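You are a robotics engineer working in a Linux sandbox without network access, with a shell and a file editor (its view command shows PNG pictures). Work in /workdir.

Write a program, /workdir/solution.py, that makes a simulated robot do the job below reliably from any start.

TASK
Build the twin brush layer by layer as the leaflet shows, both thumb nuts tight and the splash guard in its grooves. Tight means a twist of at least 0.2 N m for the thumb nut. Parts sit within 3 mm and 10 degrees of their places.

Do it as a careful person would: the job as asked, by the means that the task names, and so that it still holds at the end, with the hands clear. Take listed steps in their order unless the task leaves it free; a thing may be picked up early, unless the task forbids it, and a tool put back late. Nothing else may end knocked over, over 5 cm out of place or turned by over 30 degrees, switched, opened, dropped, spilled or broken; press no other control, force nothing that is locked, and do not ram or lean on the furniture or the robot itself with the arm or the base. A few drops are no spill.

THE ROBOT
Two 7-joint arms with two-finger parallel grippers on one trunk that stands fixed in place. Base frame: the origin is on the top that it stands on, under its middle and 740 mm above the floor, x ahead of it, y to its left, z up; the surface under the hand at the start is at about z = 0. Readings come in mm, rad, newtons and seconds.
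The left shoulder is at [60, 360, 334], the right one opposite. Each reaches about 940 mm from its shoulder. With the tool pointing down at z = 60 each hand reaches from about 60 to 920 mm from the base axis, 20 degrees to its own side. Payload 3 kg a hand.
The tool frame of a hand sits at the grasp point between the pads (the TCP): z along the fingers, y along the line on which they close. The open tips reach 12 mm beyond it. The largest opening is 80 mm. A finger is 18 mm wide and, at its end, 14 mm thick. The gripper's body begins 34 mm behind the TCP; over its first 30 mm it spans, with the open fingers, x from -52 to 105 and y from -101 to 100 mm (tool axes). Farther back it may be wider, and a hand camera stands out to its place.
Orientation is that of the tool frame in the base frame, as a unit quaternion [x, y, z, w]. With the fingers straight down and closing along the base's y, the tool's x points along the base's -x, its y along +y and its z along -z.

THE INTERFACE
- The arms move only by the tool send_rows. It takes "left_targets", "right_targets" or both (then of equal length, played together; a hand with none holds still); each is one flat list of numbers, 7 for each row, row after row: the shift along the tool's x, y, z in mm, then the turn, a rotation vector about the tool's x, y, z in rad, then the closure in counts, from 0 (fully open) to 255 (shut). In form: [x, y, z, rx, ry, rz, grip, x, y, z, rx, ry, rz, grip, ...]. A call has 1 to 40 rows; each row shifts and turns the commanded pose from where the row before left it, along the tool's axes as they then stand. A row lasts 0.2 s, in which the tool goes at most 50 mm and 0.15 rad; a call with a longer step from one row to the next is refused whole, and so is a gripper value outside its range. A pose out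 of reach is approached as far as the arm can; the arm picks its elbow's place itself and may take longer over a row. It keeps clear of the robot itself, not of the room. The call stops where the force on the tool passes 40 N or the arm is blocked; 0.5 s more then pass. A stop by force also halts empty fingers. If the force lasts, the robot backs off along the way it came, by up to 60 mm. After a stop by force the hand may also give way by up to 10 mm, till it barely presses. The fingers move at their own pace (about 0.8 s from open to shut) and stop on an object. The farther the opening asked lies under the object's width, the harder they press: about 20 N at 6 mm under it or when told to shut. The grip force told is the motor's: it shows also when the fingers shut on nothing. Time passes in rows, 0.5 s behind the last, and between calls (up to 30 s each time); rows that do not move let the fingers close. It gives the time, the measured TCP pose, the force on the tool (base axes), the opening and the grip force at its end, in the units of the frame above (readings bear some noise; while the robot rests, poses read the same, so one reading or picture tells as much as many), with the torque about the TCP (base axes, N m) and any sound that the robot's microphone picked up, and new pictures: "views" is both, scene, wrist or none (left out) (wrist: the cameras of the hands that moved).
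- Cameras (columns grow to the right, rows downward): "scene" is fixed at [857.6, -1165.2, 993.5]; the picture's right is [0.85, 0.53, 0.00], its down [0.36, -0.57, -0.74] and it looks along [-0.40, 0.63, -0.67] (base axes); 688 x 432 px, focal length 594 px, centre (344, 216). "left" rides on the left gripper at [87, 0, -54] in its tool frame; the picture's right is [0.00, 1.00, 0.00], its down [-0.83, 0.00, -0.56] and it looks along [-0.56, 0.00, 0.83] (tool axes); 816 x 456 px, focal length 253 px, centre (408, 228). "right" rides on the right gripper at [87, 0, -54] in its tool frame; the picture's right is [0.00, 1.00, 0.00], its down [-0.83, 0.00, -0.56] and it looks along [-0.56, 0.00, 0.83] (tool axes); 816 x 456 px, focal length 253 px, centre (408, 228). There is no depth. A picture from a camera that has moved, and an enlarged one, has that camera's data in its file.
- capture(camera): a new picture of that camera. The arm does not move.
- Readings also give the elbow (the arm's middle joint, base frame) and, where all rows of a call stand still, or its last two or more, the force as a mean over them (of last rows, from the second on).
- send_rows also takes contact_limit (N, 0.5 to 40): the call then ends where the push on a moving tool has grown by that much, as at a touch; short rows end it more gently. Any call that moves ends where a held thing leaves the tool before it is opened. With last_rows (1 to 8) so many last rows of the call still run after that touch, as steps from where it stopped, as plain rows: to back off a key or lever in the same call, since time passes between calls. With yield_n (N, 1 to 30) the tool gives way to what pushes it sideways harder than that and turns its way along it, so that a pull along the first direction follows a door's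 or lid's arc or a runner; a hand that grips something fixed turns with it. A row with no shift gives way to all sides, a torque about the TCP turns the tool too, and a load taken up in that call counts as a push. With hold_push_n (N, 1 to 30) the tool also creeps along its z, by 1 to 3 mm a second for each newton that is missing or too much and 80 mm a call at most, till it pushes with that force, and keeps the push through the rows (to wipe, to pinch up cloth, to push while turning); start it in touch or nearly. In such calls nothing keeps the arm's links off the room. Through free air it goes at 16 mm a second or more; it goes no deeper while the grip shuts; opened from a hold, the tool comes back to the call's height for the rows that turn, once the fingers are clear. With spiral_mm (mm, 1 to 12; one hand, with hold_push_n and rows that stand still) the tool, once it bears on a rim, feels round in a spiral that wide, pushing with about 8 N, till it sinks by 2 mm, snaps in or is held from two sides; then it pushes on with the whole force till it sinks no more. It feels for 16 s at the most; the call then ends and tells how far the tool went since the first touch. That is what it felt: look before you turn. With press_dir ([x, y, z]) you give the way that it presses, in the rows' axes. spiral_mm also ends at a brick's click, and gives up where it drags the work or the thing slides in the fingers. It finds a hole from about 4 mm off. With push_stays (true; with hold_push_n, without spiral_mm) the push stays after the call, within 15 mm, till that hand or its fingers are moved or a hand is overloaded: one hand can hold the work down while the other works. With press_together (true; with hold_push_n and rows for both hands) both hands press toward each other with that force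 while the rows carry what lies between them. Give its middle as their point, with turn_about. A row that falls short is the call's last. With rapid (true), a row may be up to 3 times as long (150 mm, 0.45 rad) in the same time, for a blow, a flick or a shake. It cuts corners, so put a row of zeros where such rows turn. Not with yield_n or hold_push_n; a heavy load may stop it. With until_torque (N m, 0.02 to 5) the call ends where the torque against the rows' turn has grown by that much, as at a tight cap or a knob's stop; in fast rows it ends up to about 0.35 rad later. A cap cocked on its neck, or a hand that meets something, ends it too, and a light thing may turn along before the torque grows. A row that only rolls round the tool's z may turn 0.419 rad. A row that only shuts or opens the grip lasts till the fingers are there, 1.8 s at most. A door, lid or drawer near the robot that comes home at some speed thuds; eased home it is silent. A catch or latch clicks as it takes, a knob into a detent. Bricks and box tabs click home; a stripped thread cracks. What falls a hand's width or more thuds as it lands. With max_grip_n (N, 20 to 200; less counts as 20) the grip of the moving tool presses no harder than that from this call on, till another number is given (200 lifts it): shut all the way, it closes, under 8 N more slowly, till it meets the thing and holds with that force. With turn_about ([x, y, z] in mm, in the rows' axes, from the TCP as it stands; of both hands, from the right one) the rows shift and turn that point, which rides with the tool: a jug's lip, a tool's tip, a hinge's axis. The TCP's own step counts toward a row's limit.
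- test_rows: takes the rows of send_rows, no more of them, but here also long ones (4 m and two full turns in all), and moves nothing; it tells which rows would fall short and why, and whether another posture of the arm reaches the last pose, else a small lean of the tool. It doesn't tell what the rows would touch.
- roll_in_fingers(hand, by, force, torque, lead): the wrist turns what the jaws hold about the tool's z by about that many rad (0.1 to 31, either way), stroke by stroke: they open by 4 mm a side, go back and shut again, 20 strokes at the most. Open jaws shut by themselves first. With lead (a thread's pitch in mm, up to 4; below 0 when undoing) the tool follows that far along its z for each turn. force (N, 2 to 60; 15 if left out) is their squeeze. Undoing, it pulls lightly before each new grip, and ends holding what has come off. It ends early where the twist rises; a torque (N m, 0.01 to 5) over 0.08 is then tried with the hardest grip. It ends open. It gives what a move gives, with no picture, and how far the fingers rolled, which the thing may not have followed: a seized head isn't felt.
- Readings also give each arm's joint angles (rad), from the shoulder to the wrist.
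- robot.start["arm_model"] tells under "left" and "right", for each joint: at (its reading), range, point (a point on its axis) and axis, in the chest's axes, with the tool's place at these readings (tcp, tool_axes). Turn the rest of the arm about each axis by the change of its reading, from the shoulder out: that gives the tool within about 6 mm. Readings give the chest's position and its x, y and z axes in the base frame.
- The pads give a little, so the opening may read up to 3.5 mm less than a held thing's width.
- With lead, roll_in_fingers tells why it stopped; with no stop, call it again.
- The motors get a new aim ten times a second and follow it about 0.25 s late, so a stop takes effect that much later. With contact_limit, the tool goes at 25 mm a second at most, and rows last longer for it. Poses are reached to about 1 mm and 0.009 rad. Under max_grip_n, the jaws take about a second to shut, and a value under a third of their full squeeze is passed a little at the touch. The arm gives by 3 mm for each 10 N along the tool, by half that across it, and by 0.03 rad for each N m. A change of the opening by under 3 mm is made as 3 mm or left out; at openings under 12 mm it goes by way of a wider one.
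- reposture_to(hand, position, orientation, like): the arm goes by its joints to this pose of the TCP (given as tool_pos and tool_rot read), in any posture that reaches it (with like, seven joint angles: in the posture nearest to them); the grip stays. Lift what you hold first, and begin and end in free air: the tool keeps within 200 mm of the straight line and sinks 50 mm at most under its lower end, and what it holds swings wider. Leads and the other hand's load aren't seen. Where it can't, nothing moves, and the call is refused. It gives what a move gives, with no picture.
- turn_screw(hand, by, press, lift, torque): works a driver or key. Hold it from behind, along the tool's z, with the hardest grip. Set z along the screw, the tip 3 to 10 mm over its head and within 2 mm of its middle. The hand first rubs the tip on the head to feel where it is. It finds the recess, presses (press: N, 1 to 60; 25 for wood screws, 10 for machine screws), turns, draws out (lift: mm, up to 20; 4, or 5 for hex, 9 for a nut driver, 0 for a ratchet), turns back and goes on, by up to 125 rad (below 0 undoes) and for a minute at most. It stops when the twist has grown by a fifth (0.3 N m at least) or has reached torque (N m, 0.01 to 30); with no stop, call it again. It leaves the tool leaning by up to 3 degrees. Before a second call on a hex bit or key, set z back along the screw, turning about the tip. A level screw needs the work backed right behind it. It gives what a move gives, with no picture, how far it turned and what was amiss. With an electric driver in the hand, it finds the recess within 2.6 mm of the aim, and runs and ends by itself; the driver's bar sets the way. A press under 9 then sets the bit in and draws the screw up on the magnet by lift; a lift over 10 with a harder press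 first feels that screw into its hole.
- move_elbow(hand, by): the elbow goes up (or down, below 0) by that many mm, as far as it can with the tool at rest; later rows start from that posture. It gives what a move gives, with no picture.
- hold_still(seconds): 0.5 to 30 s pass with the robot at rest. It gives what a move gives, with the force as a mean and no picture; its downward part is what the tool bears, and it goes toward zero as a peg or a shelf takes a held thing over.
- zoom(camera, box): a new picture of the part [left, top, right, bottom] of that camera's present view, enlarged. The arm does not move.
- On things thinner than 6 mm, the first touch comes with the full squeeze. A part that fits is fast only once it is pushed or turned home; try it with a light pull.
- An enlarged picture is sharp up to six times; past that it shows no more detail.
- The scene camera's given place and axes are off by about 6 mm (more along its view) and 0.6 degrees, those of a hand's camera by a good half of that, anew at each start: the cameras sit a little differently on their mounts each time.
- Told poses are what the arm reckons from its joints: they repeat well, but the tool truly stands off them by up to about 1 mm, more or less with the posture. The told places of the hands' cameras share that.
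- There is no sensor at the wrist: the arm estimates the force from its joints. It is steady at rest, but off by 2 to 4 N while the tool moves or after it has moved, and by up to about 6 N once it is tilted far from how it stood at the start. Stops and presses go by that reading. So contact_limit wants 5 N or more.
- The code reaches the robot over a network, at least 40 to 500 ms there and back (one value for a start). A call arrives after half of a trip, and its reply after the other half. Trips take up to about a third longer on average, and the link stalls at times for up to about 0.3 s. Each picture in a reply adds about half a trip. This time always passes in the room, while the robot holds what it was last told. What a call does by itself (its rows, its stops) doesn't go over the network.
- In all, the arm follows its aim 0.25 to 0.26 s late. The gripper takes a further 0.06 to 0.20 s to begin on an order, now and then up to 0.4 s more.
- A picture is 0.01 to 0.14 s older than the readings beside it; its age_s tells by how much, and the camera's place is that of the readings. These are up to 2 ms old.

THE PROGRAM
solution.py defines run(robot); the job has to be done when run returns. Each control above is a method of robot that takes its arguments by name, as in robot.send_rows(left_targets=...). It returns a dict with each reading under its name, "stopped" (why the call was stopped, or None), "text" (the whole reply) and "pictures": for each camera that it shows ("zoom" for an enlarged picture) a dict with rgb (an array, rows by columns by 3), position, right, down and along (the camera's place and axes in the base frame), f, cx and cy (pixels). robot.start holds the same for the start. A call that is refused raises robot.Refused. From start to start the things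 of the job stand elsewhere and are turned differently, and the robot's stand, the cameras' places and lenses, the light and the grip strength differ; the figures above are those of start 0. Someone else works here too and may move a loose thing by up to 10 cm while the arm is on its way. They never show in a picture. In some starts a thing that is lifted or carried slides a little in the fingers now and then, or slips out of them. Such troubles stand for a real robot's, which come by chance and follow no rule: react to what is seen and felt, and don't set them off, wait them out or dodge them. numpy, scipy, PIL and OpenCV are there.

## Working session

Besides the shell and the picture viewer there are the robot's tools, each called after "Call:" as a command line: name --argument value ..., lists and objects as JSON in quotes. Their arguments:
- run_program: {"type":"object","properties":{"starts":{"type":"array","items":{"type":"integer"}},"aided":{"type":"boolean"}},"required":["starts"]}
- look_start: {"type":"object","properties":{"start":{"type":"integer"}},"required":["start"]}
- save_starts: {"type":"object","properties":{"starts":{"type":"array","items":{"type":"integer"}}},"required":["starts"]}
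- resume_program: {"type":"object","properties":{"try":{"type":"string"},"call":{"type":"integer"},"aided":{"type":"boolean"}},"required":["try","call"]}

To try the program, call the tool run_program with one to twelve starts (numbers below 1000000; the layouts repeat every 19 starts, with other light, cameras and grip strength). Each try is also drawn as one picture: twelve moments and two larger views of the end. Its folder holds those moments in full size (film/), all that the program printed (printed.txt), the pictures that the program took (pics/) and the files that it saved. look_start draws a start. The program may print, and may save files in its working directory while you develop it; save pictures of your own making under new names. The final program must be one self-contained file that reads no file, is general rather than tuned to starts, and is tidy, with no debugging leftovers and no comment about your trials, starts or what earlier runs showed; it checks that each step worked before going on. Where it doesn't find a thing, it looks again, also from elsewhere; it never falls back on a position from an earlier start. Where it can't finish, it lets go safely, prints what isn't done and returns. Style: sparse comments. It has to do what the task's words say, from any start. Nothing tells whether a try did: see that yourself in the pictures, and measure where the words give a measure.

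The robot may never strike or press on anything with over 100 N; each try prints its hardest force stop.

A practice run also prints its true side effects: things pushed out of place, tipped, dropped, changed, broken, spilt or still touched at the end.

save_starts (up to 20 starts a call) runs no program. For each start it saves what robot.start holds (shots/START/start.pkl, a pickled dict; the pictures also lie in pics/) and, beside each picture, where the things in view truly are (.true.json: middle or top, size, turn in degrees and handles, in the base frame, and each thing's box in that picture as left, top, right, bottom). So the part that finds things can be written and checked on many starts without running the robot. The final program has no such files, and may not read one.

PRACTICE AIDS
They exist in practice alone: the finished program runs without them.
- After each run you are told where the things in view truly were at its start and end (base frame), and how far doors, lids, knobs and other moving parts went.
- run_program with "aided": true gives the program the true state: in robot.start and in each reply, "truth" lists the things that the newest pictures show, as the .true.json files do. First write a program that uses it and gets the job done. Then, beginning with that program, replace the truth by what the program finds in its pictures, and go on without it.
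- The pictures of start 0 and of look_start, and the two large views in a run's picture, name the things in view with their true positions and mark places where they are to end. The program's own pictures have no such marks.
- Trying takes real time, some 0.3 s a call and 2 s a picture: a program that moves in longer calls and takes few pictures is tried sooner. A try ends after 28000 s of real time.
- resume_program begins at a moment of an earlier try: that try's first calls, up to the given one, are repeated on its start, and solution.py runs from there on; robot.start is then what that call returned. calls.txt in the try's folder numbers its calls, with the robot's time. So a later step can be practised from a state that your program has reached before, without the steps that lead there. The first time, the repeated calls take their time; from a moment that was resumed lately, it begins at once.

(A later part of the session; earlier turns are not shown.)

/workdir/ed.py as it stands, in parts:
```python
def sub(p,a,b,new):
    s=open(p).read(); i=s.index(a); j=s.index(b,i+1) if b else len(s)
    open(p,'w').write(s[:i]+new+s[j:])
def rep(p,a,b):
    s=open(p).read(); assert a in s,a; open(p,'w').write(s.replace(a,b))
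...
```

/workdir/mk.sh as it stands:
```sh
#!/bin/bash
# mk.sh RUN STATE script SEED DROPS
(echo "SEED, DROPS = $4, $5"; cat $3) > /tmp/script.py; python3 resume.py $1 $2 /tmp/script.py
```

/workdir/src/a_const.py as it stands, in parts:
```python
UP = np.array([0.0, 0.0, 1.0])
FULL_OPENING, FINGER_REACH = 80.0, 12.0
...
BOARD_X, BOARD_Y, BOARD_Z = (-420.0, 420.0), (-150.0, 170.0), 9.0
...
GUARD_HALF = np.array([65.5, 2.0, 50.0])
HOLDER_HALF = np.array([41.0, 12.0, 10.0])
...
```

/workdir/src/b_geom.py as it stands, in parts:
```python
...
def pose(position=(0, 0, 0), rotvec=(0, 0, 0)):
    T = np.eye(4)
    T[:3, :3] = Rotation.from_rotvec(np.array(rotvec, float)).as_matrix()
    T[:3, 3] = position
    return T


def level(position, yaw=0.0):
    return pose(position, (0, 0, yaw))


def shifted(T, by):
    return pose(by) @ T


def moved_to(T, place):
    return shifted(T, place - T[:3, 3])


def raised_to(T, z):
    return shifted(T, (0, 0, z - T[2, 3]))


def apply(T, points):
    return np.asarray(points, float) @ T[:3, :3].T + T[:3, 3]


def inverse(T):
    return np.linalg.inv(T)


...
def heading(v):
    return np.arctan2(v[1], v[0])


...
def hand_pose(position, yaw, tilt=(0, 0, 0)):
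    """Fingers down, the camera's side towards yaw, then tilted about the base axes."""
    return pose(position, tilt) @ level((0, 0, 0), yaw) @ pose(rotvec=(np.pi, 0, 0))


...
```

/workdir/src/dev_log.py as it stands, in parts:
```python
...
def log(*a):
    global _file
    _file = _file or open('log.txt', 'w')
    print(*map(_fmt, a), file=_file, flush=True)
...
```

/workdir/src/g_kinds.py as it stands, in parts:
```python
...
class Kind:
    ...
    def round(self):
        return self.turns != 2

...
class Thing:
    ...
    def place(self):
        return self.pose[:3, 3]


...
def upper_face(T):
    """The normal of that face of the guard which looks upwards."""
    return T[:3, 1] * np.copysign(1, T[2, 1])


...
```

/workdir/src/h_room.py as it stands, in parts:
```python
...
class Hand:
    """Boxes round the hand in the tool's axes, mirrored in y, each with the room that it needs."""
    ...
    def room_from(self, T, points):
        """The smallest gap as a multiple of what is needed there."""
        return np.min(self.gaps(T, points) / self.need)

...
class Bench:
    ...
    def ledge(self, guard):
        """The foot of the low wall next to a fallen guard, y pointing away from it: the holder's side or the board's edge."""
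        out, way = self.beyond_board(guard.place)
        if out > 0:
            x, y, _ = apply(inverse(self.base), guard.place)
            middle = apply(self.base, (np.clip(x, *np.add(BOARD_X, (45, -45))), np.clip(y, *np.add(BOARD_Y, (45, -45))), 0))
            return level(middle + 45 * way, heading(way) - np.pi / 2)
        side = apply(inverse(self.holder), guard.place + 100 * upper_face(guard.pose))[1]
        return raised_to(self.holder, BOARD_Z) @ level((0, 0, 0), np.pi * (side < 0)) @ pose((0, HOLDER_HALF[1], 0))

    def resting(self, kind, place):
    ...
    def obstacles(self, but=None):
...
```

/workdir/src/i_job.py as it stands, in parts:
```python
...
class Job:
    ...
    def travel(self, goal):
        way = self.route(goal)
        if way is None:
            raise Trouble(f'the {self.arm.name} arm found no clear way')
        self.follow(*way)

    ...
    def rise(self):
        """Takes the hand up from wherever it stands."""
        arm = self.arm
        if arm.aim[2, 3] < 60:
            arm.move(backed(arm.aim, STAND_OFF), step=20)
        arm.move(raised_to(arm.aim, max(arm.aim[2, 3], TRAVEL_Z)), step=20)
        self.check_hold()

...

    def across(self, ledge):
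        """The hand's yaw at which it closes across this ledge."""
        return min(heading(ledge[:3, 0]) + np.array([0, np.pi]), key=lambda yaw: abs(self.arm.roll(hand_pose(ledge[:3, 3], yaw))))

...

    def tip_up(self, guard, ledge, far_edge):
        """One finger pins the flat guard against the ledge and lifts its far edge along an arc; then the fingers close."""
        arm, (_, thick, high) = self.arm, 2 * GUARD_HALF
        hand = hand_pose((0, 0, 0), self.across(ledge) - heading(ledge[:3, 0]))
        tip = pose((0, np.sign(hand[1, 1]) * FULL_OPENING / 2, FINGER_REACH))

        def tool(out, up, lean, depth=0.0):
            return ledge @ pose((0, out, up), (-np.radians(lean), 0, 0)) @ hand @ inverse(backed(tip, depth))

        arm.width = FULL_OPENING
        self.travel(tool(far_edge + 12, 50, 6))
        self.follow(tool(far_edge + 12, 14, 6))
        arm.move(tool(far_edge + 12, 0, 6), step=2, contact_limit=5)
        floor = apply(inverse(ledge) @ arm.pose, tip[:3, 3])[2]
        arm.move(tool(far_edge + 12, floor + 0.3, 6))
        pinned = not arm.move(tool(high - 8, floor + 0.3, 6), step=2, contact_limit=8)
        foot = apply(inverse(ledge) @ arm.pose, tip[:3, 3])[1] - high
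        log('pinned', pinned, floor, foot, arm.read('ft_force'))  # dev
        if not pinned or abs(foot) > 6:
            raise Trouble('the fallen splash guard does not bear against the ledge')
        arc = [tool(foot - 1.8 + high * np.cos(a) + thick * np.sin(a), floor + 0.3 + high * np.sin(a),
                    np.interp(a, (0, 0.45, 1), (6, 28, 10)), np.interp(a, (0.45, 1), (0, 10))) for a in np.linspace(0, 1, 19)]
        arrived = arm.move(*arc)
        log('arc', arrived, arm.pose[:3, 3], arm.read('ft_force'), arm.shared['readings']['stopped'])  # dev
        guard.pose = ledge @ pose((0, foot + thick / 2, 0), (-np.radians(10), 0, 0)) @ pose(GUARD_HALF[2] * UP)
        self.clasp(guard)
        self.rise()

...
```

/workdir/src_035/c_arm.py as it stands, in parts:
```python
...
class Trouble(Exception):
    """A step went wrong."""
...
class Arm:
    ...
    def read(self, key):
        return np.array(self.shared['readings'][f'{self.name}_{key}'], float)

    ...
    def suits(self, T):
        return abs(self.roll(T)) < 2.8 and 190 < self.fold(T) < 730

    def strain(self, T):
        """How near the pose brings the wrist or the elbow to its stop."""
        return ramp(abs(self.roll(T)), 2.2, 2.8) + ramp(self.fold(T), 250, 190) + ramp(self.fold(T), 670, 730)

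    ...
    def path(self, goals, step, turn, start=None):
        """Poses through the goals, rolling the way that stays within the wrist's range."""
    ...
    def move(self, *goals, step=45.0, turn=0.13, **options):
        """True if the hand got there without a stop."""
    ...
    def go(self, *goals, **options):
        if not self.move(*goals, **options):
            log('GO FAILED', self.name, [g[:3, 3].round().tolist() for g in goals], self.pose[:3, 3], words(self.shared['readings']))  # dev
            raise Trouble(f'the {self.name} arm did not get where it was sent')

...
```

```bash
cd /workdir && cat src/g_kinds.py src/c_arm.py
```

```text
# ---------------------------------------------------------------- kinds of things

@dataclass(frozen=True)
class Kind:
    name: str
    count: int
    model: object
    half: tuple
    turns: int           # in how many turns about its axis it fits; 0 for any
    grip_z: float        # height of the grasp point over its middle
    most_lean: float     # of the hand against its axis, if it is to be fitted from that grasp
    least_colour: float

    @property
    def round(self):
        return self.turns != 2

    @property
    def width(self):
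        return 2 * self.half[1]

    def fills(self, opening):
        return max(self.width - 5, 0.4 * self.width) < opening < self.width + 4

    def corners(self, margin=0.0):
        x, y, z = self.half
        return grid((-x - margin, x + margin), (-y - margin, y + margin), (-z, z), step=1000)

    def skin(self):
        x, y, z = self.half
        return column(x, -z, z) if self.round else grid((-x, x), (-y, y), (-z, z), step=6.0)


BLUE = Kind('blue ring', 4, ring_model, (29.0, 29.0, 7.0), 6, 7.0, 0.45, 0.35)
YELLOW = Kind('yellow ring', 3, ring_model, (29.0, 29.0, 7.0), 6, 7.0, 0.45, 0.35)
SPACER = Kind('spacer', 7, spacer_model, (17.5, 17.5, 7.0), 6, 7.0, 0.45, 0.38)
BAR = Kind('bridge bar', 1, bar_model, tuple(BAR_HALF), 2, 9.5, 0.3, 0.25)
NUT = Kind('thumb nut', 2, nut_model, (13.0, 13.0, 9.0), 0, 8.0, 0.0, 0.4)
GUARD = Kind('splash guard', 1, guard_model, tuple(GUARD_HALF), 2, 46.0, 0.3, 0.45)


@dataclass(eq=False)
class Thing:
    kind: Kind
    pose: np.ndarray

    @property
    def place(self):
        return self.pose[:3, 3]


# The leaflet: what goes on the left and on the right shaft, from the bottom up, and all parts on their seats in order.
LAYERS = [(BLUE, SPACER), (SPACER, YELLOW)] * 3 + [(BLUE, SPACER)]
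STACK_Z = PLATE_Z + LAYER * len(LAYERS)
PARTS = [Thing(kind, level((side * SHAFT_X, 0, PLATE_Z + LAYER * (k + 0.5)), np.pi / 2))
         for k, layer in enumerate(LAYERS) for side, kind in zip((-1, 1), layer)]
PARTS += [Thing(BAR, level((0, 0, STACK_Z + BAR_HALF[2])))]
PARTS += [Thing(NUT, level((side * SHAFT_X, 0, STACK_Z + 2 * BAR_HALF[2] + NUT.half[2]))) for side in (-1, 1)]
PARTS += [Thing(GUARD, level((0, GROOVE_Y, PLATE_Z + GUARD_HALF[2])))]


def identify(view, thing, within, bench):
    """Fits a thing that lies near its supposed place in any turn, flat or leaning; the guard's turn is roughly known."""
    kind, frames, grain, free = thing.kind, [pose(thing.place)], 0.7, range(6)
    if kind.round:
        frames += [pose(thing.place, tilt) for tilt in (swing(UP, thing.pose[:3, 2]), *ring_points(0.35, 0, 6))]
        yaws = (0, 15, 30, 45) if kind.turns else [0]
    elif kind is GUARD:
        frames, yaws, free = [thing.pose], range(-6, 7), free if tilt_of(thing.pose) > 0.001 else (0, 1, 5)
    else:
        yaws, grain = range(0, 180, 3), 1.6
    guesses = [frame @ level((0, 0, 0), np.radians(yaw)) for frame in frames for yaw in yaws]
    shifts = grid((-within, within), (-within, within), (0, 0), step=1.2 * grain)
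    T, quality = best_fit([view], kind.model, guesses, shifts, 4, grain, free)
    if not kind.round:
        return T, quality
    # Seen along its axis, its tilt hardly shows; so the ways in which it can rest there get the benefit of the doubt.
    fits = [(T, quality, 0.1)]
    for rest in (bench.resting(kind, T[:3, 3] + off) for off in ring_points(2.5, 0, 4)):
        normal = rest[:3, 2]
        turned = pose(T[:3, 3] + kind.half[2] * (T[:3, 2] - normal), swing(T[:3, 2], normal)) @ moved_to(T, 0)
        turned = refine([view], kind.model, turned, free=(0, 1, 2, 5))
        fits.append((turned, support(view, kind.model, turned), 0.02 * abs(turned[2, 3] - rest[2, 3])))
    return max(fits, key=lambda fit: fit[1] - fit[2])[:2]


def bench_lattice(bench):
    """Points all over the bench, and which of them lie beside the base."""
    local = lattice((-520, 540), (-340, 200), 0, 2.0)
    return apply(bench.base, local), (np.abs(local[..., 0]) > 80) | (np.abs(local[..., 1] - 8) > 60)


def spot_things(views, bench):
    """The things that these pictures show lying about, of each kind the most distinct first."""
    tops, free = bench_lattice(bench)
    tops[..., 2] = bench.ground(tops) + 13
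    plans = [Plan(view, tops) for view in views]
    things = []
    for kind in (BLUE, YELLOW, BAR, NUT, SPACER):
        score = np.max([plan.likeness(kind.name) * plan.steep for plan in plans], 0) * free
        for thing in things:
            score[np.linalg.norm(tops - thing.place, axis=2) < thing.kind.half[1] + 0.6 * kind.half[1]] = 0
        missing = kind.count - sum(part.kind is kind for part in bench.fitted)
        spots = peaks(tops, score, kind.least_colour, 1.7 * kind.half[0])
        for top in sorted(spots, key=partial(bench.doubt, kind))[:missing]:
            things.append(Thing(kind, bench.resting(kind, top) if kind.round else fit_from_afar(views, kind, top - 1.5 * UP)[0]))
    return things


def spot_guards(views, bench):
    """Where these pictures suggest that the guard stands or, once it has left its holder, lies; likeliest first."""
    ridges, free = bench_lattice(bench)
    ridges[..., 2] = BOARD_Z + 2 * GUARD_HALF[2]
    score = np.max([plan.likeness(GUARD.name) * plan.seen for plan in (Plan(view, ridges) for view in views)], 0) * free
    fits = [fit_from_afar(views, GUARD, top - GUARD_HALF[2] * UP) for top in peaks(ridges, score, GUARD.least_colour, 70)[:10]]
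    if bench.holder is not None:
        for T in (T for view in views for T in plate_poses(view, GUARD_HALF)):
            nearest = nearest_views(views, T[:3, 3], 3)
            T = refine(nearest, GUARD.model, T, (9, 7, 5, 3.5, 2.5, 1.6, 1))
            if nearest and -6 < apply(T, GUARD.corners())[:, 2].min() < 45 and gap(T[:3, 3], bench.base[:3, 3]) < 600:
                fits.append((T, mean_support(nearest, GUARD.model, T)))
    log('guard fits', [(*f[0][:3, 3].round().tolist(), round(float(f[1]), 2)) for f in sorted(fits, key=lambda fit: -fit[1])[:3]])  # dev
    return [Thing(GUARD, T) for T, quality in sorted(fits, key=lambda fit: -fit[1])[:4] if quality > 0.38]


def upper_face(T):
    """The normal of that face of the guard which looks upwards."""
    return T[:3, 1] * np.copysign(1, T[2, 1])


def nearest_views(views, place, count):
    return sorted((view for view in views if view.shows(place, 20)), key=lambda view: gap(view.eye, place))[:count]


def fit_from_afar(views, kind, middle):
    nearest = nearest_views(views, middle, 2)
    if len(nearest) < 2:
        return pose(middle), 0.0
    guesses = [level(middle, yaw) for yaw in np.radians(np.arange(0, 180, 3))]
    return best_fit(nearest, kind.model, guesses, grid((-20, 20), (-20, 20), (0, 0), step=2.0), 3, 2.0, (0, 1, 5))


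# ---------------------------------------------------------------- arms

class Trouble(Exception):
    """A step went wrong."""


class View:
    """A picture with the pose of the camera that took it."""

    def __init__(self, picture, camera):
        self.rgb, self.camera = np.asarray(picture['rgb']), camera
        self.f, self.centre = float(picture['f']), np.array([picture['cx'], picture['cy']], float) - 0.5
        self.size = np.array(self.rgb.shape[1::-1])

    @property
    def eye(self):
        return self.camera[:3, 3]

    def depth(self, points):
        return (np.asarray(points, float) - self.eye) @ self.camera[:3, 2]

    def project(self, points):
        q = (np.asarray(points, float) - self.eye) @ self.camera[:3, :3]
        return self.centre + self.f * q[..., :2] / np.maximum(q[..., 2:], 1e-3)

    def shows(self, points, border=2):
        px = self.project(points)
        return (self.depth(points) > 1) & np.all((px >= border) & (px < self.size - border), -1)


class Arm:
    def __init__(self, robot, name, shared):
        self.robot, self.name, self.shared = robot, name, shared
        start = robot.start
        model = start['arm_model'][name]
        self.shoulder = np.add(start['chest position'], model['point'][0])
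        self.wrist_middle = np.mean(model['range'][6])
        self.wrist_sense = np.sign(np.dot(model['axis'][6], model['tool_axes'][2]))
        self.easy_roll = -self.wrist_sense * self.wrist_middle
        self.aim = self.pose
        told = start['pictures'][name]
        axes = Rotation.from_matrix(np.c_[told['right'], told['down'], told['along']])
        self.mount = inverse(self.pose) @ pose(told['position'], axes.as_rotvec())
        self.width = FULL_OPENING

    def read(self, key):
        return np.array(self.shared['readings'][f'{self.name}_{key}'], float)

    @property
    def pose(self):
        T = pose(self.read('tool_pos'))
        T[:3, :3] = Rotation.from_quat(self.read('tool_rot')).as_matrix()
        return T

    @property
    def opening(self):
        return float(self.read('opening'))

    def roll(self, T):
        """The hand's turn away from the middle of the wrist's range."""
        return wrap(yaw_and_tilt(T)[0] - np.pi - heading(T[:3, 3] - self.shoulder) - self.easy_roll)

    def wrist(self, T):
        """Where the forearm ends."""
        z = T[:3, 2]
        back = T[:3, 3] - WRIST_BACK * z
        inward = self.shoulder - back
        return back + WRIST_ASIDE * unit(inward - (inward @ z) * z)

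    def fold(self, T):
        return float(np.linalg.norm(self.wrist(T) - self.shoulder))

    def suits(self, T):
        return abs(self.roll(T)) < 2.8 and 190 < self.fold(T) < 730

    def strain(self, T):
        """How near the pose brings the wrist or the elbow to its stop."""
        return ramp(abs(self.roll(T)), 2.2, 2.8) + ramp(self.fold(T), 250, 190) + ramp(self.fold(T), 670, 730)

    def turn_to(self, T):
        return np.hypot(self.roll(T) - self.roll(self.aim), np.linalg.norm(yaw_and_tilt(T)[1] - yaw_and_tilt(self.aim)[1]))

    def path(self, goals, step, turn, start=None):
        """Poses through the goals, rolling the way that stays within the wrist's range."""
        poses, here = [], self.aim if start is None else start
        for goal in goals:
            (yaw, tilt), (end_yaw, end_tilt) = yaw_and_tilt(here), yaw_and_tilt(goal)
            a, b = here[:3, 3], goal[:3, 3]
            by = self.roll(goal) - self.roll(here) + wrap(heading(b - self.shoulder) - heading(a - self.shoulder))
            angle = np.hypot(by, np.linalg.norm(end_tilt - tilt))
            count = int(max(1, np.ceil(np.linalg.norm(b - a) / step), np.ceil(angle / turn)))
            for k in np.arange(1, count + 1) / count:
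                poses.append(hand_pose(a + k * (b - a), yaw + k * by, tilt + k * (end_tilt - tilt)))
            here = goal
        return poses

    def rows(self, poses):
        grip = float(round(255 * (1 - np.clip(self.width / FULL_OPENING, 0, 1))))
        steps = [inverse(a) @ b for a, b in zip([self.aim] + poses, poses)]
        return {f'{self.name}_targets': [float(x) for s in steps for x in (*s[:3, 3], *rotvec_of(s), grip)]}

    def reaches(self, *goals):
        try:
            reply = self.robot.test_rows(**self.rows(self.path(goals, 400, 0.7)))
        except self.robot.Refused:
            return False
        return 'short' not in reply['text']

    def note(self, reply, aim=None):
        """Takes over the readings and keeps track of the commanded pose, which the arm follows within 1 mm."""
        self.shared['readings'] = reply
        miss = inverse(self.aim if aim is None else aim) @ self.pose
        off = max(np.linalg.norm(miss[:3, 3]), 100 * np.linalg.norm(rotvec_of(miss)))
        if aim is None or reply['stopped'] or off > 3:
            self.aim = self.pose
        else:
            self.aim = aim @ pose(0.25 * miss[:3, 3], 0.25 * rotvec_of(miss))
        return not reply['stopped'] and off < 8

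    def move(self, *goals, step=45.0, turn=0.13, **options):
        """True if the hand got there without a stop."""
        poses = self.path([goal for goal in goals for _ in range(2)], step, turn)[:-1]
        for k in range(0, len(poses), 40):
            part = poses[k:k + 40]
            if not self.note(self.robot.send_rows(**self.rows(part), **options), part[-1]):
                return False
        return True

    def go(self, *goals, **options):
        if not self.move(*goals, **options):
            log('GO FAILED', self.name, [g[:3, 3].round().tolist() for g in goals], self.pose[:3, 3], words(self.shared['readings']))  # dev
            raise Trouble(f'the {self.name} arm did not get where it was sent')

    def descend(self, goal, stages, limit):
        """Comes down gently in stages, each reckoned from where the hand really stands, which works off the joints' friction."""
        for above in stages:
            self.aim = self.pose
            arrived = self.move(shifted(goal, above * UP), step=4, contact_limit=limit)
            log('   stage', above, (self.pose - goal)[:3, 3], np.degrees(rotvec_of(self.pose @ inverse(goal))), self.read('ft_force'), arrived)  # dev
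            if not arrived:
                return False
        return True

    def grip(self, width, **options):
        self.width = width
        self.note(self.robot.send_rows(**self.rows([self.aim]), **options), self.aim)

    def spin(self, by, lead=0.0, turn=0.4, **options):
        """Rolls about the tool's z, following a thread of this lead. True if nothing stopped it."""
        angles = np.linspace(0, by, int(abs(by) / turn) + 2)[1:]
        poses = [self.aim @ level((0, 0, lead * angle / (2 * np.pi)), angle) for angle in angles]
        return self.note(self.robot.send_rows(**self.rows(poses), **options), poses[-1])

    def wind(self, to=0.0):
        """Rolls the wrist till it stands this far from the middle of its range."""
        self.spin(to + self.wrist_sense * (self.wrist_middle - self.read('joint angles')[6]))

    @property
    def twist(self):
        """How far the upper arm is turned out of its usual posture."""
        return abs(self.read('joint angles')[2])

    def raise_elbow(self):
        self.note(self.robot.move_elbow(hand=self.name, by=200), self.aim)

    def reposture(self, T):
        """Goes by the joints to this pose, in the posture that the arm began with."""
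        like = [*self.robot.start[f'{self.name}_joint angles'][:6], self.wrist_middle]
        self.note(self.robot.reposture_to(hand=self.name, position=T[:3, 3].tolist(), like=[float(q) for q in like],
                                          orientation=Rotation.from_matrix(T[:3, :3]).as_quat().tolist()))

    def view(self, picture):
        """The camera is placed by the tool's pose, so that what is seen and what is moved share one frame."""
        return View(picture, self.pose @ self.mount)

    def look(self):
        return self.view(self.robot.capture(camera=self.name)['pictures'][self.name])

    def zoom(self, points):
        """An enlarged picture that holds these points."""
        whole = self.view(self.robot.start['pictures'][self.name])
        px = np.clip(whole.project(points), 0, whole.size)
        size = np.clip(np.max(np.ptp(px, axis=0) / whole.size), 1 / 6, 1) * whole.size
        corner = np.clip((px.min(0) + px.max(0) - size) / 2, 0, whole.size - size)
        box = [int(round(x)) for x in (*corner, *(corner + size))]
        picture = self.robot.zoom(camera=self.name, box=box)['pictures']['zoom']
        return self.view(picture)
```

```bash
cd /workdir && ./mk.sh 035_start40 17 x/g2.py 1 5 && tail -30 solution.py | head -5
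```

```text
resume at call 665 STEP splash guard [ 0.  50.3 75. ]
SEED, DROPS = 1, 5
def run(robot):
    J = restore(robot); robot = J.robot; arm = J.arm
    rng = np.random.default_rng(SEED)
    def truth():
```

Call:
resume_program --try "035_start40" --call 665 --aided true

```text
start 40: the program ran to its end; ended at 1107 s after 172 calls; force stops 3, the hardest at 40 N; side effects: none; picture: runs/040_start40/film.png
truly, at the start (base frame, mm): blue brush ring middle [189.0, -160.0, 16.0], turned -111.0 degrees; spacer middle [596.0, -405.0, 16.0], turned -45.0 degrees; yellow brush ring middle [477.0, -407.0, 16.0], turned -34.0 degrees; spacer middle [525.0, -181.0, 16.0], turned -103.0 degrees; blue brush ring middle [463.0, -115.0, 16.0], turned -118.0 degrees; spacer middle [612.0, -243.0, 16.0], turned -39.0 degrees; yellow brush ring middle [550.0, -349.0, 16.0], turned -162.0 degrees; blue brush ring middle [221.0, -353.0, 7.0], turned -112.0 degrees; spacer middle [633.0, -322.0, 16.0], turned 23.0 degrees; yellow brush ring middle [425.0, -468.0, 15.0], turned -140.0 degrees; blue brush ring middle [257.0, -95.0, 16.0], turned -166.0 degrees; spacer middle [660.0, -604.0, 16.0], turned -58.0 degrees; bridge bar middle [357.0, -322.0, 21.0], turned -45.0 degrees; splash guard middle [283.0, 35.0, 59.0], turned -45.0 degrees; thumb nut middle [185.0, 76.0, 18.0], turned -141.0 degrees; thumb nut middle [733.0, -480.0, 18.0], turned -75.0 degrees
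truly, at the end (base frame, mm): blue brush ring middle [409.0, -233.0, 88.0], turned -106.0 degrees; spacer middle [445.0, -269.0, 60.0], turned -45.0 degrees; yellow brush ring middle [445.0, -269.0, 46.0], turned 15.0 degrees; spacer middle [409.0, -233.0, 102.0], turned -106.0 degrees; blue brush ring middle [409.0, -233.0, 60.0], turned -107.0 degrees; spacer middle [409.0, -233.0, 74.0], turned 14.0 degrees; yellow brush ring middle [445.0, -269.0, 74.0], turned -165.0 degrees; spacer middle [446.0, -269.0, 88.0], turned -105.0 degrees; blue brush ring middle [409.0, -232.0, 116.0], turned -107.0 degrees; spacer middle [409.0, -233.0, 46.0], turned 15.0 degrees; yellow brush ring middle [446.0, -270.0, 102.0], turned -45.0 degrees; spacer middle [446.0, -270.0, 116.0], turned 135.0 degrees; blue brush ring middle [409.0, -233.0, 32.0], turned 133.0 degrees; spacer middle [446.0, -269.0, 32.0], turned 15.0 degrees; bridge bar middle [426.0, -251.0, 127.0], turned -46.0 degrees; splash guard middle [332.0, 76.0, 11.0], turned -48.0 degrees
Trouble: dropped.
Trouble: dropped.
ANOMALY 110 stops so far: 1, the hardest at 40 N / stopped in row 16 (right hand): the force on the tool passed its limit at 40 N (the readings are from after the stop); the commanded pose is now the measured one
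Trouble: the right arm did not get where it was sent.
ANOMALY 137 stops so far: 2, the hardest at 40 N / stopped in row 16 (right hand): the force on the tool passed its limit at 40 N (the readings are from after the stop); the commanded pose is now the measured one
Trouble: the right arm did not get where it was sent.
ANOMALY 166 stops so far: 3, the hardest at 40 N / stopped in row 16 (right hand): the force on the tool passed its limit at 40 N (the readings are from after the stop); the commanded pose is now the measured one
Trouble: the right arm did not get where it was sent.
gave up the trouble does not go away
Not fitted: splash guard.
```

```bash
cd /workdir && cut -c1-260 runs/040_start40/printed.txt | head -80; ls runs/040_start40; cat lg.sh
```

```text
Trouble: dropped.
Trouble: dropped.
ANOMALY 110 stops so far: 1, the hardest at 40 N / stopped in row 16 (right hand): the force on the tool passed its limit at 40 N (the readings are from after the stop); the commanded pose is now the measured one
Trouble: the right arm did not get where it was sent.
ANOMALY 137 stops so far: 2, the hardest at 40 N / stopped in row 16 (right hand): the force on the tool passed its limit at 40 N (the readings are from after the stop); the commanded pose is now the measured one
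Trouble: the right arm did not get where it was sent.
ANOMALY 166 stops so far: 3, the hardest at 40 N / stopped in row 16 (right hand): the force on the tool passed its limit at 40 N (the readings are from after the stop); the commanded pose is now the measured one
Trouble: the right arm did not get where it was sent.
gave up the trouble does not go away
Not fitted: splash guard.
calls.txt
film
film.png
kept.pkl
log.txt
pics
printed.txt
solution.py
states.pkl
#!/bin/bash
for d in runs/$1_start*; do echo "== $d $(tail -1 $d/printed.txt)"; grep -n -E "TROUBLE|NOT ARR|STOPPED|BLOCKER|ANOMALY|GO FAIL" $d/log.txt | cut -c1-${2:-260}; done
```

View /workdir/runs/040_start40/film.png

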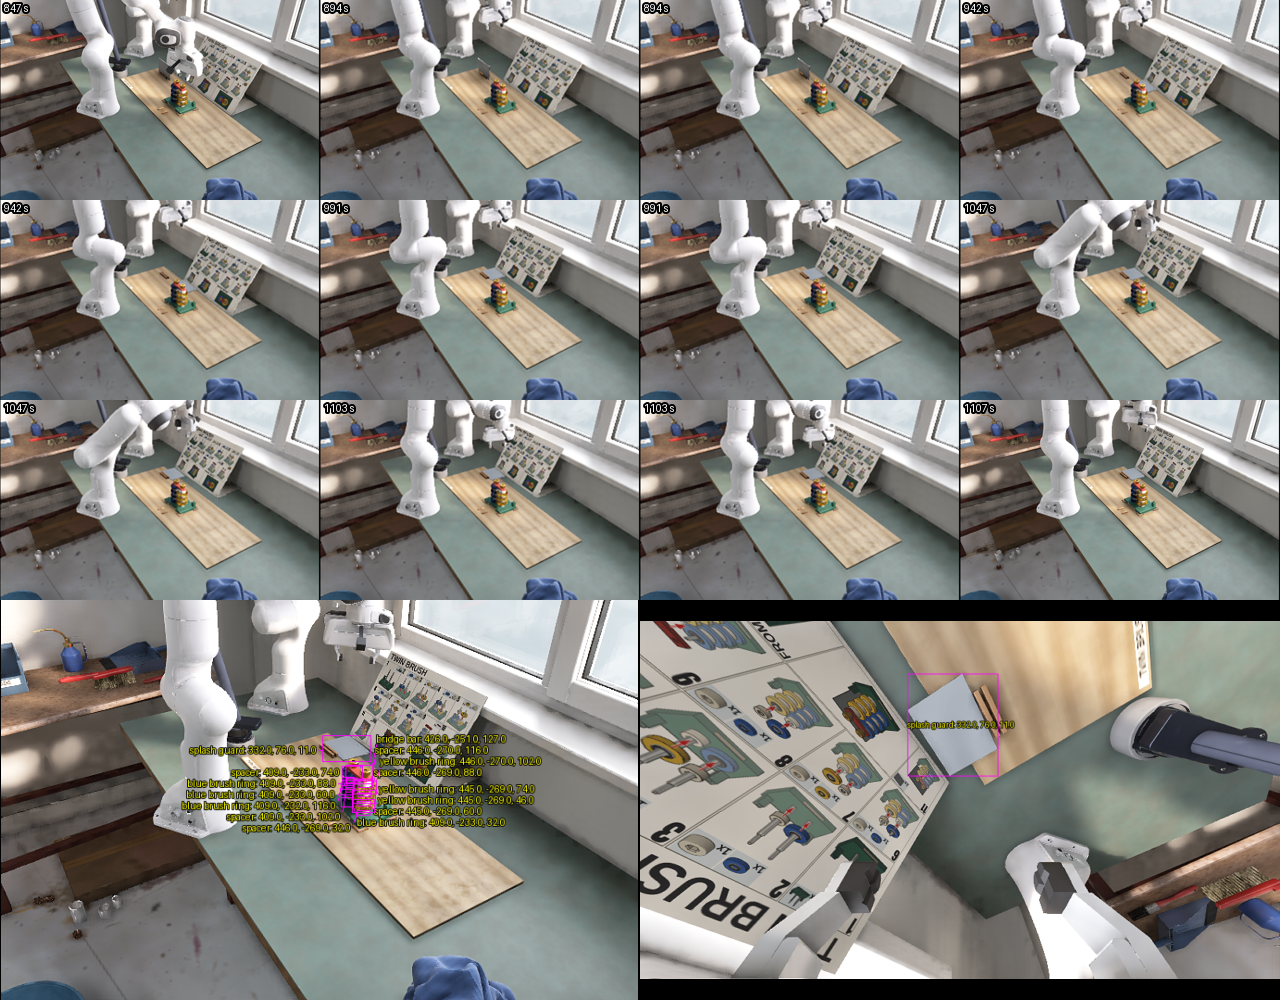

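```bash
cd /workdir && cut -c1-240 runs/040_start40/log.txt | head -70
```

```text
examine splash guard 0.80 [283.3 35.1 59.0] 0.00
grasp [283.3 35.1 105.0] roll 28.94 tilt 0.00 rel 0.00 fold 366.52 room 5.00
gripped 3.50 [29.3]
in hand splash guard 0.81 [0.4 0.3 46.3] change [-0.0 0.3 -0.1] [-0.5 -0.0 0.1]
ANOMALY call 16 send_rows t 863.10 [280.0, 32.2, 252.3] [0.649, -0.182, 0.398, 2.475, 0.138, 0.867, -1.403] heard: thud / stopped in row 5 (right hand): the held thing left the tool; the commanded pose is now the measured one
DROP 0 7 76 [-306.2 93.3 252.3] [([280.0, 34.0, 59.0], -45.0, 4)] call 18
TROUBLE Trouble('dropped') 864.50
base 3 0.72 [-0.5 -0.0] -45.63
guard fits [(278.0, 32.0, 59.0, 0.56), (277.0, 33.0, 56.0, 0.56), (660.0, -13.0, 51.0, 0.49)]
examine splash guard 0.59 [277.5 31.4 59.0] 0.00
survey [('spl', 278, 31, 59)]
examine splash guard 0.63 [278.5 30.8 59.0] 0.00
grasp [278.5 30.8 105.0] roll 28.75 tilt 0.00 rel 0.00 fold 360.42 room 5.00
gripped 3.80 [29.3]
in hand splash guard 0.79 [0.5 0.0 45.6] change [-0.6 0.0 -0.1] [0.1 -0.0 -0.2]
DROP 1 18 31 [-119.0 88.7 165.9] [([420.0, -64.0, 11.0], -44.0, 90)] call 60
TROUBLE Trouble('dropped') 918.30
base 3 0.77 [0.2 0.2] -45.48
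guard fits [(420.0, -62.0, 4.0, 0.89), (420.0, -61.0, 3.0, 0.88), (696.0, 246.0, 16.0, 0.43)]
examine splash guard 0.59 [419.9 -62.8 5.6] 91.41
survey [('spl', 420, -63, 6)]
fallen guard [165.8 16.7 -3.4] 0.42 2.28
wipe [420.0 -62.0 25.1] [-1.0 -0.1 2.2]
   wiped [447.6 -34.9 25.2] [-12.4 -11.9 13.3] None
   wiped [335.7 78.8 25.4] [-10.9 -28.0 9.0] None
   wiped [329.9 84.5 26.3] [-10.8 -22.8 8.3] None
guard fits [(332.0, 75.0, 10.0, 0.71), (334.0, 77.0, 11.0, 0.67), (331.0, 75.0, 4.0, 0.66)]
examine splash guard 0.87 [331.3 74.9 11.3] 91.35
survey [('spl', 331, 75, 11)]
fallen guard [5.6 50.5 2.3] -2.33 1.39
ANOMALY call 110 send_rows t 1008.90 [347.7, 91.2, 81.1] [1.707, 0.555, -0.689, 2.169, 0.583, 0.71, -1.751] stops so far: 1, the hardest at 40 N / stopped in row 16 (right hand): the force on the tool passed its limit at 40 N (the readings 
NOT ARRIVED [[348.0, 91.0, 200.0], [348.0, 91.0, 75.0]] [347.7 91.2 81.1] [1.7 0.6 -0.7 2.2 0.6 0.7 -1.8] stops so far: 1, the hardest at 40 N / stopped in row 16 (right hand): the force on the tool passed its limit at 40 N (the readings ar
TROUBLE Trouble('the right arm did not get where it was sent') 1008.90
base 3 0.78 [0.1 -0.1] -45.51
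guard fits [(333.0, 75.0, 12.0, 0.78), (333.0, 75.0, 12.0, 0.78), (333.0, 75.0, 12.0, 0.78)]
examine splash guard 0.87 [332.2 75.8 11.7] 90.16
survey [('spl', 332, 76, 12)]
fallen guard [5.6 51.8 2.7] -2.54 0.33
ANOMALY call 137 send_rows t 1052.50 [348.8, 93.2, 84.9] [2.847, -1.592, -1.648, 2.082, -1.543, 1.553, -0.555] stops so far: 2, the hardest at 40 N / stopped in row 16 (right hand): the force on the tool passed its limit at 40 N (the readin
NOT ARRIVED [[349.0, 92.0, 200.0], [349.0, 92.0, 75.0]] [348.8 93.2 84.9] [2.8 -1.6 -1.6 2.1 -1.5 1.6 -0.6] stops so far: 2, the hardest at 40 N / stopped in row 16 (right hand): the force on the tool passed its limit at 40 N (the readings 
TROUBLE Trouble('the right arm did not get where it was sent') 1052.50
CALL 140 reposture_to {'hand': 'right', 'position': [427.15268696575254, -251.89038492194246, 400.0], 'like': [-0.325, -0.354, 0.01, 2.517, 0.003, 0.981, -0.7854000000000001], 'orientation': [-0.5105983432561938, 0.8598193600193182, 5.26487
REPOSTURE [-0.0 -0.6 0.3 2.4 0.2 1.3 -0.9]
base 3 0.78 [-0.0 -0.1] -45.36
guard fits [(334.0, 75.0, 12.0, 0.82), (334.0, 75.0, 12.0, 0.82), (334.0, 75.0, 12.0, 0.82)]
examine splash guard 0.86 [331.7 75.8 11.1] 90.11
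survey [('spl', 332, 76, 11)]
fallen guard [5.3 51.5 2.1] -2.40 0.41
ANOMALY call 166 send_rows t 1100.80 [348.7, 91.6, 85.8] [0.866, 0.422, 0.129, 2.187, -0.059, 0.646, -1.309] stops so far: 3, the hardest at 40 N / stopped in row 16 (right hand): the force on the tool passed its limit at 40 N (the readings
NOT ARRIVED [[348.0, 92.0, 200.0], [348.0, 92.0, 75.0]] [348.7 91.6 85.8] [0.9 0.4 0.1 2.2 -0.1 0.6 -1.3] stops so far: 3, the hardest at 40 N / stopped in row 16 (right hand): the force on the tool passed its limit at 40 N (the readings ar
TROUBLE Trouble('the right arm did not get where it was sent') 1100.80
```

```bash
cd /workdir && cat ed.py && cat > s.py <<'EOF'
from ed import *
rep(R,'''        side = apply(inverse(self.holder), guard.place + 100 * upper_face(guard.pose))[1]
        return raised_to(self.holder, BOARD_Z) @ level((0, 0, 0), np.pi * (side < 0)) @ pose((0, HOLDER_HALF[1], 0))
''','''        facing = np.pi * (self.holder[:3, 1] @ self.base[:3, 1] > 0)
        return raised_to(self.holder, BOARD_Z) @ level((0, 0, 0), facing) @ pose((0, HOLDER_HALF[1], 0))
''')
rep(R,"the holder's side or the board's edge","the holder's front or the board's edge")
sub(J,'    def across(self, ledge):','    def tip_up(','''    def roomiest(self, guard, ways):
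        """Of these ways for the hand round the fallen guard, the one that keeps best clear of tall things."""
        arm, hand, points = self.arm, Hand(self.arm.width), self.bench.obstacles(but=guard)
        points = points[points[:, 2] > 35]

        def worth(way):
            poses = arm.path(way, 20, 0.15, way[0])
            return min(min(hand.room_from(T, points), 4) - arm.strain(T) if arm.suits(T) else 0 for T in poses)

        way = max(ways, key=worth)
        log('roomiest', [round(worth(way), 1) for way in ways])  # dev
        if worth(way) < 1:
            raise Trouble('the hand has no room at the fallen splash guard')
        return way

    def wipe(self, guard, ledge, turn):
        """Presses the fingertips on the guard and slides it, round the holder if need be, till a long edge lies along the ledge."""
        arm = self.arm
        x, y, _ = apply(inverse(ledge), guard.place)
        behind = y + 100 * upper_face(guard.pose) @ ledge[:3, 1] < 0
        aside, clear = min(x, -130) if behind else x, max(y, GUARD_HALF[2] + 10 + min(30, 70 * abs(turn)))
        stations = [(x, y, turn), (aside, y, turn), (aside, clear, turn), (0, clear, 0), (0, GUARD_HALF[2] + 5, 0)]
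        arm.width = 40
        way = self.roomiest(guard, [[ledge @ hand_pose((x, y, FINGER_REACH + 4), yaw + by) for x, y, by in stations]
                                    for yaw in np.arange(0, 2 * np.pi, np.pi / 6)])
        touch = raised_to(way[0], guard.place[2] + FINGER_REACH)
        self.travel(shifted(touch, 30 * UP))
        arm.move(shifted(touch, -10 * UP), step=4, contact_limit=6)
        log('wipe', arm.pose[:3, 3], arm.read('ft_force'))  # dev
        for goal in way[1:]:
            arm.go(raised_to(goal, arm.aim[2, 3]), step=6, turn=0.07, hold_push_n=9)
            log('   wiped', arm.pose[:3, 3], arm.read('ft_force'), arm.shared['readings']['stopped'])  # dev
        self.rise()

''')
rep(J,'''        hand = hand_pose((0, 0, 0), self.across(ledge) - heading(ledge[:3, 0]))
        tip = pose((0, np.sign(hand[1, 1]) * FULL_OPENING / 2, FINGER_REACH))
''','''        arm.width = FULL_OPENING
        ways = [[ledge @ hand_pose((0, out, up), yaw) for out, up in ((high - 30, 14), (-40, high))] for yaw in (0, np.pi)]
        hand = moved_to(inverse(ledge) @ self.roomiest(guard, ways)[0], 0)
        tip = pose((0, np.sign(hand[1, 1]) * FULL_OPENING / 2, FINGER_REACH))
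''')
rep(J,'''        arm.width = FULL_OPENING
        self.travel(tool(''','''        self.travel(tool(''')
EOF
python3 s.py && sed -n '/def roomiest/,/# ---.* fitting/p' src/i_job.py
```

```text
def sub(p,a,b,new):
    s=open(p).read(); i=s.index(a); j=s.index(b,i+1) if b else len(s)
    open(p,'w').write(s[:i]+new+s[j:])
def rep(p,a,b):
    s=open(p).read(); assert a in s,a; open(p,'w').write(s.replace(a,b))
M,J,R,G,K,A,E,F,B=['/workdir/src/%s.py'%n for n in 'f_models i_job h_room g_kinds a_const c_arm e_see d_fit b_geom'.split()]
    def roomiest(self, guard, ways):
        """Of these ways for the hand round the fallen guard, the one that keeps best clear of tall things."""
        arm, hand, points = self.arm, Hand(self.arm.width), self.bench.obstacles(but=guard)
        points = points[points[:, 2] > 35]

        def worth(way):
            poses = arm.path(way, 20, 0.15, way[0])
            return min(min(hand.room_from(T, points), 4) - arm.strain(T) if arm.suits(T) else 0 for T in poses)

        way = max(ways, key=worth)
        log('roomiest', [round(worth(way), 1) for way in ways])  # dev
        if worth(way) < 1:
            raise Trouble('the hand has no room at the fallen splash guard')
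        return way

    def wipe(self, guard, ledge, turn):
        """Presses the fingertips on the guard and slides it, round the holder if need be, till a long edge lies along the ledge."""
        arm = self.arm
        x, y, _ = apply(inverse(ledge), guard.place)
        behind = y + 100 * upper_face(guard.pose) @ ledge[:3, 1] < 0
        aside, clear = min(x, -130) if behind else x, max(y, GUARD_HALF[2] + 10 + min(30, 70 * abs(turn)))
        stations = [(x, y, turn), (aside, y, turn), (aside, clear, turn), (0, clear, 0), (0, GUARD_HALF[2] + 5, 0)]
        arm.width = 40
        way = self.roomiest(guard, [[ledge @ hand_pose((x, y, FINGER_REACH + 4), yaw + by) for x, y, by in stations]
                                    for yaw in np.arange(0, 2 * np.pi, np.pi / 6)])
        touch = raised_to(way[0], guard.place[2] + FINGER_REACH)
        self.travel(shifted(touch, 30 * UP))
        arm.move(shifted(touch, -10 * UP), step=4, contact_limit=6)
        log('wipe', arm.pose[:3, 3], arm.read('ft_force'))  # dev
        for goal in way[1:]:
            arm.go(raised_to(goal, arm.aim[2, 3]), step=6, turn=0.07, hold_push_n=9)
            log('   wiped', arm.pose[:3, 3], arm.read('ft_force'), arm.shared['readings']['stopped'])  # dev
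        self.rise()

    def tip_up(self, guard, ledge, far_edge):
        """One finger pins the flat guard against the ledge and lifts its far edge along an arc; then the fingers close."""
        arm, (_, thick, high) = self.arm, 2 * GUARD_HALF
        arm.width = FULL_OPENING
        ways = [[ledge @ hand_pose((0, out, up), yaw) for out, up in ((high - 30, 14), (-40, high))] for yaw in (0, np.pi)]
        hand = moved_to(inverse(ledge) @ self.roomiest(guard, ways)[0], 0)
        tip = pose((0, np.sign(hand[1, 1]) * FULL_OPENING / 2, FINGER_REACH))

        def tool(out, up, lean, depth=0.0):
            return ledge @ pose((0, out, up), (-np.radians(lean), 0, 0)) @ hand @ inverse(backed(tip, depth))

        self.travel(tool(far_edge + 12, 50, 6))
        self.follow(tool(far_edge + 12, 14, 6))
        arm.move(tool(far_edge + 12, 0, 6), step=2, contact_limit=5)
        floor = apply(inverse(ledge) @ arm.pose, tip[:3, 3])[2]
        arm.move(tool(far_edge + 12, floor + 0.3, 6))
        pinned = not arm.move(tool(high - 8, floor + 0.3, 6), step=2, contact_limit=8)
        foot = apply(inverse(ledge) @ arm.pose, tip[:3, 3])[1] - high
        log('pinned', pinned, floor, foot, arm.read('ft_force'))  # dev
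        if not pinned or abs(foot) > 6:
            raise Trouble('the fallen splash guard does not bear against the ledge')
        arc = [tool(foot - 1.8 + high * np.cos(a) + thick * np.sin(a), floor + 0.3 + high * np.sin(a),
                    np.interp(a, (0, 0.45, 1), (6, 28, 10)), np.interp(a, (0.45, 1), (0, 10))) for a in np.linspace(0, 1, 19)]
        arrived = arm.move(*arc)
        log('arc', arrived, arm.pose[:3, 3], arm.read('ft_force'), arm.shared['readings']['stopped'])  # dev
        guard.pose = ledge @ pose((0, foot + thick / 2, 0), (-np.radians(10), 0, 0)) @ pose(GUARD_HALF[2] * UP)
        self.clasp(guard)
        self.rise()

    # ------------------------------------------------------------ fitting
```

```bash
cd /workdir && ./mk.sh 035_start40 17 x/g2.py 1 4
```

```text
resume at call 665 STEP splash guard [ 0.  50.3 75. ]
```

Call:
resume_program --try "035_start40" --call 665 --aided true

```text
start 40: the program ran to its end; ended at 1126 s after 323 calls; force stops 0; side effects: none; picture: runs/041_start40/film.png
truly, at the start (base frame, mm): blue brush ring middle [189.0, -160.0, 16.0], turned -111.0 degrees; spacer middle [596.0, -405.0, 16.0], turned -45.0 degrees; yellow brush ring middle [477.0, -407.0, 16.0], turned -34.0 degrees; spacer middle [525.0, -181.0, 16.0], turned -103.0 degrees; blue brush ring middle [463.0, -115.0, 16.0], turned -118.0 degrees; spacer middle [612.0, -243.0, 16.0], turned -39.0 degrees; yellow brush ring middle [550.0, -349.0, 16.0], turned -162.0 degrees; blue brush ring middle [221.0, -353.0, 7.0], turned -112.0 degrees; spacer middle [633.0, -322.0, 16.0], turned 23.0 degrees; yellow brush ring middle [425.0, -468.0, 15.0], turned -140.0 degrees; blue brush ring middle [257.0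, -95.0, 16.0], turned -166.0 degrees; spacer middle [660.0, -604.0, 16.0], turned -58.0 degrees; bridge bar middle [357.0, -322.0, 21.0], turned -45.0 degrees; splash guard middle [283.0, 35.0, 59.0], turned -45.0 degrees; thumb nut middle [185.0, 76.0, 18.0], turned -141.0 degrees; thumb nut middle [733.0, -480.0, 18.0], turned -75.0 degrees
truly, at the end (base frame, mm): blue brush ring middle [409.0, -233.0, 88.0], turned -106.0 degrees; spacer middle [446.0, -269.0, 60.0], turned -45.0 degrees; yellow brush ring middle [446.0, -269.0, 46.0], turned 15.0 degrees; spacer middle [409.0, -233.0, 102.0], turned -106.0 degrees; blue brush ring middle [409.0, -233.0, 60.0], turned -107.0 degrees; spacer middle [409.0, -233.0, 74.0], turned 14.0 degrees; yellow brush ring middle [446.0, -269.0, 74.0], turned -165.0 degrees; spacer middle [446.0, -269.0, 88.0], turned -105.0 degrees; blue brush ring middle [409.0, -232.0, 116.0], turned -107.0 degrees; spacer middle [409.0, -233.0, 46.0], turned 15.0 degrees; yellow brush ring middle [446.0, -270.0, 102.0], turned -45.0 degrees; spacer middle [446.0, -270.0, 116.0], turned 135.0 degrees; blue brush ring middle [409.0, -233.0, 32.0], turned 133.0 degrees; spacer middle [446.0, -269.0, 32.0], turned 15.0 degrees; bridge bar middle [426.0, -251.0, 127.0], turned -46.0 degrees; splash guard middle [214.0, 207.0, 7.0], turned 61.0 degrees
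Trouble: dropped.
Trouble: no splash guard was found.
Trouble: no splash guard was found.
Trouble: no splash guard was found.
gave up the trouble does not go away
Not fitted: splash guard.
```

```bash
cd /workdir && cut -c1-240 runs/041_start40/log.txt | head -40
```

```text
examine splash guard 0.75 [283.3 35.0 59.0] 0.00
grasp [283.3 35.0 105.0] roll 28.98 tilt 0.00 rel 0.00 fold 366.38 room 5.00
gripped 3.50 [29.3]
in hand splash guard 0.74 [0.3 -0.2 45.9] change [-0.1 -0.2 -0.1] [0.0 0.0 0.1]
ANOMALY call 17 send_rows t 864.10 [279.8, 32.8, 251.8] [0.651, -0.18, 0.396, 2.475, 0.136, 0.869, -1.4] heard: thud
DROP 0 7 76 [-306.7 93.6 251.8] [([214.0, 207.0, 7.0], 61.0, 94)] call 18
TROUBLE Trouble('dropped') 864.10
base 3 0.76 [-0.4 -0.1] -45.52
guard fits [(214.0, 206.0, 7.0, 0.75), (522.0, -175.0, 59.0, 0.42), (243.0, 173.0, 70.0, 0.41)]
examine splash guard 0.30 [522.6 -178.8 59.0] 0.00
examine splash guard 0.14 [235.4 166.5 70.5] 83.09
examine splash guard 0.25 [219.2 178.4 42.1] 88.12
survey []
guard fits [(214.0, 206.0, 9.0, 0.78), (214.0, 206.0, 9.0, 0.78), (214.0, 206.0, 9.0, 0.78)]
survey []
TROUBLE Trouble('no splash guard was found') 920.30
base 3 0.75 [0.6 0.2] -45.41
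guard fits [(214.0, 207.0, 7.0, 0.75), (214.0, 207.0, 7.0, 0.75), (521.0, -175.0, 59.0, 0.47)]
examine splash guard 0.26 [523.8 -180.5 59.0] 0.00
examine splash guard 0.16 [232.3 171.8 63.9] 81.22
survey []
guard fits [(215.0, 206.0, 11.0, 0.74), (215.0, 206.0, 11.0, 0.74), (215.0, 206.0, 12.0, 0.74)]
survey []
TROUBLE Trouble('no splash guard was found') 1005.40
base 3 0.76 [-0.3 -0.2] -45.44
guard fits [(214.0, 208.0, 7.0, 0.73), (240.0, 180.0, 63.0, 0.44), (692.0, 246.0, 17.0, 0.42)]
examine splash guard 0.15 [235.7 172.4 59.5] 82.35
examine splash guard 0.14 [233.5 166.2 71.3] 81.39
survey []
guard fits [(214.0, 207.0, 8.0, 0.83), (214.0, 207.0, 8.0, 0.83), (214.0, 207.0, 8.0, 0.83)]
survey []
TROUBLE Trouble('no splash guard was found') 1088.60
```

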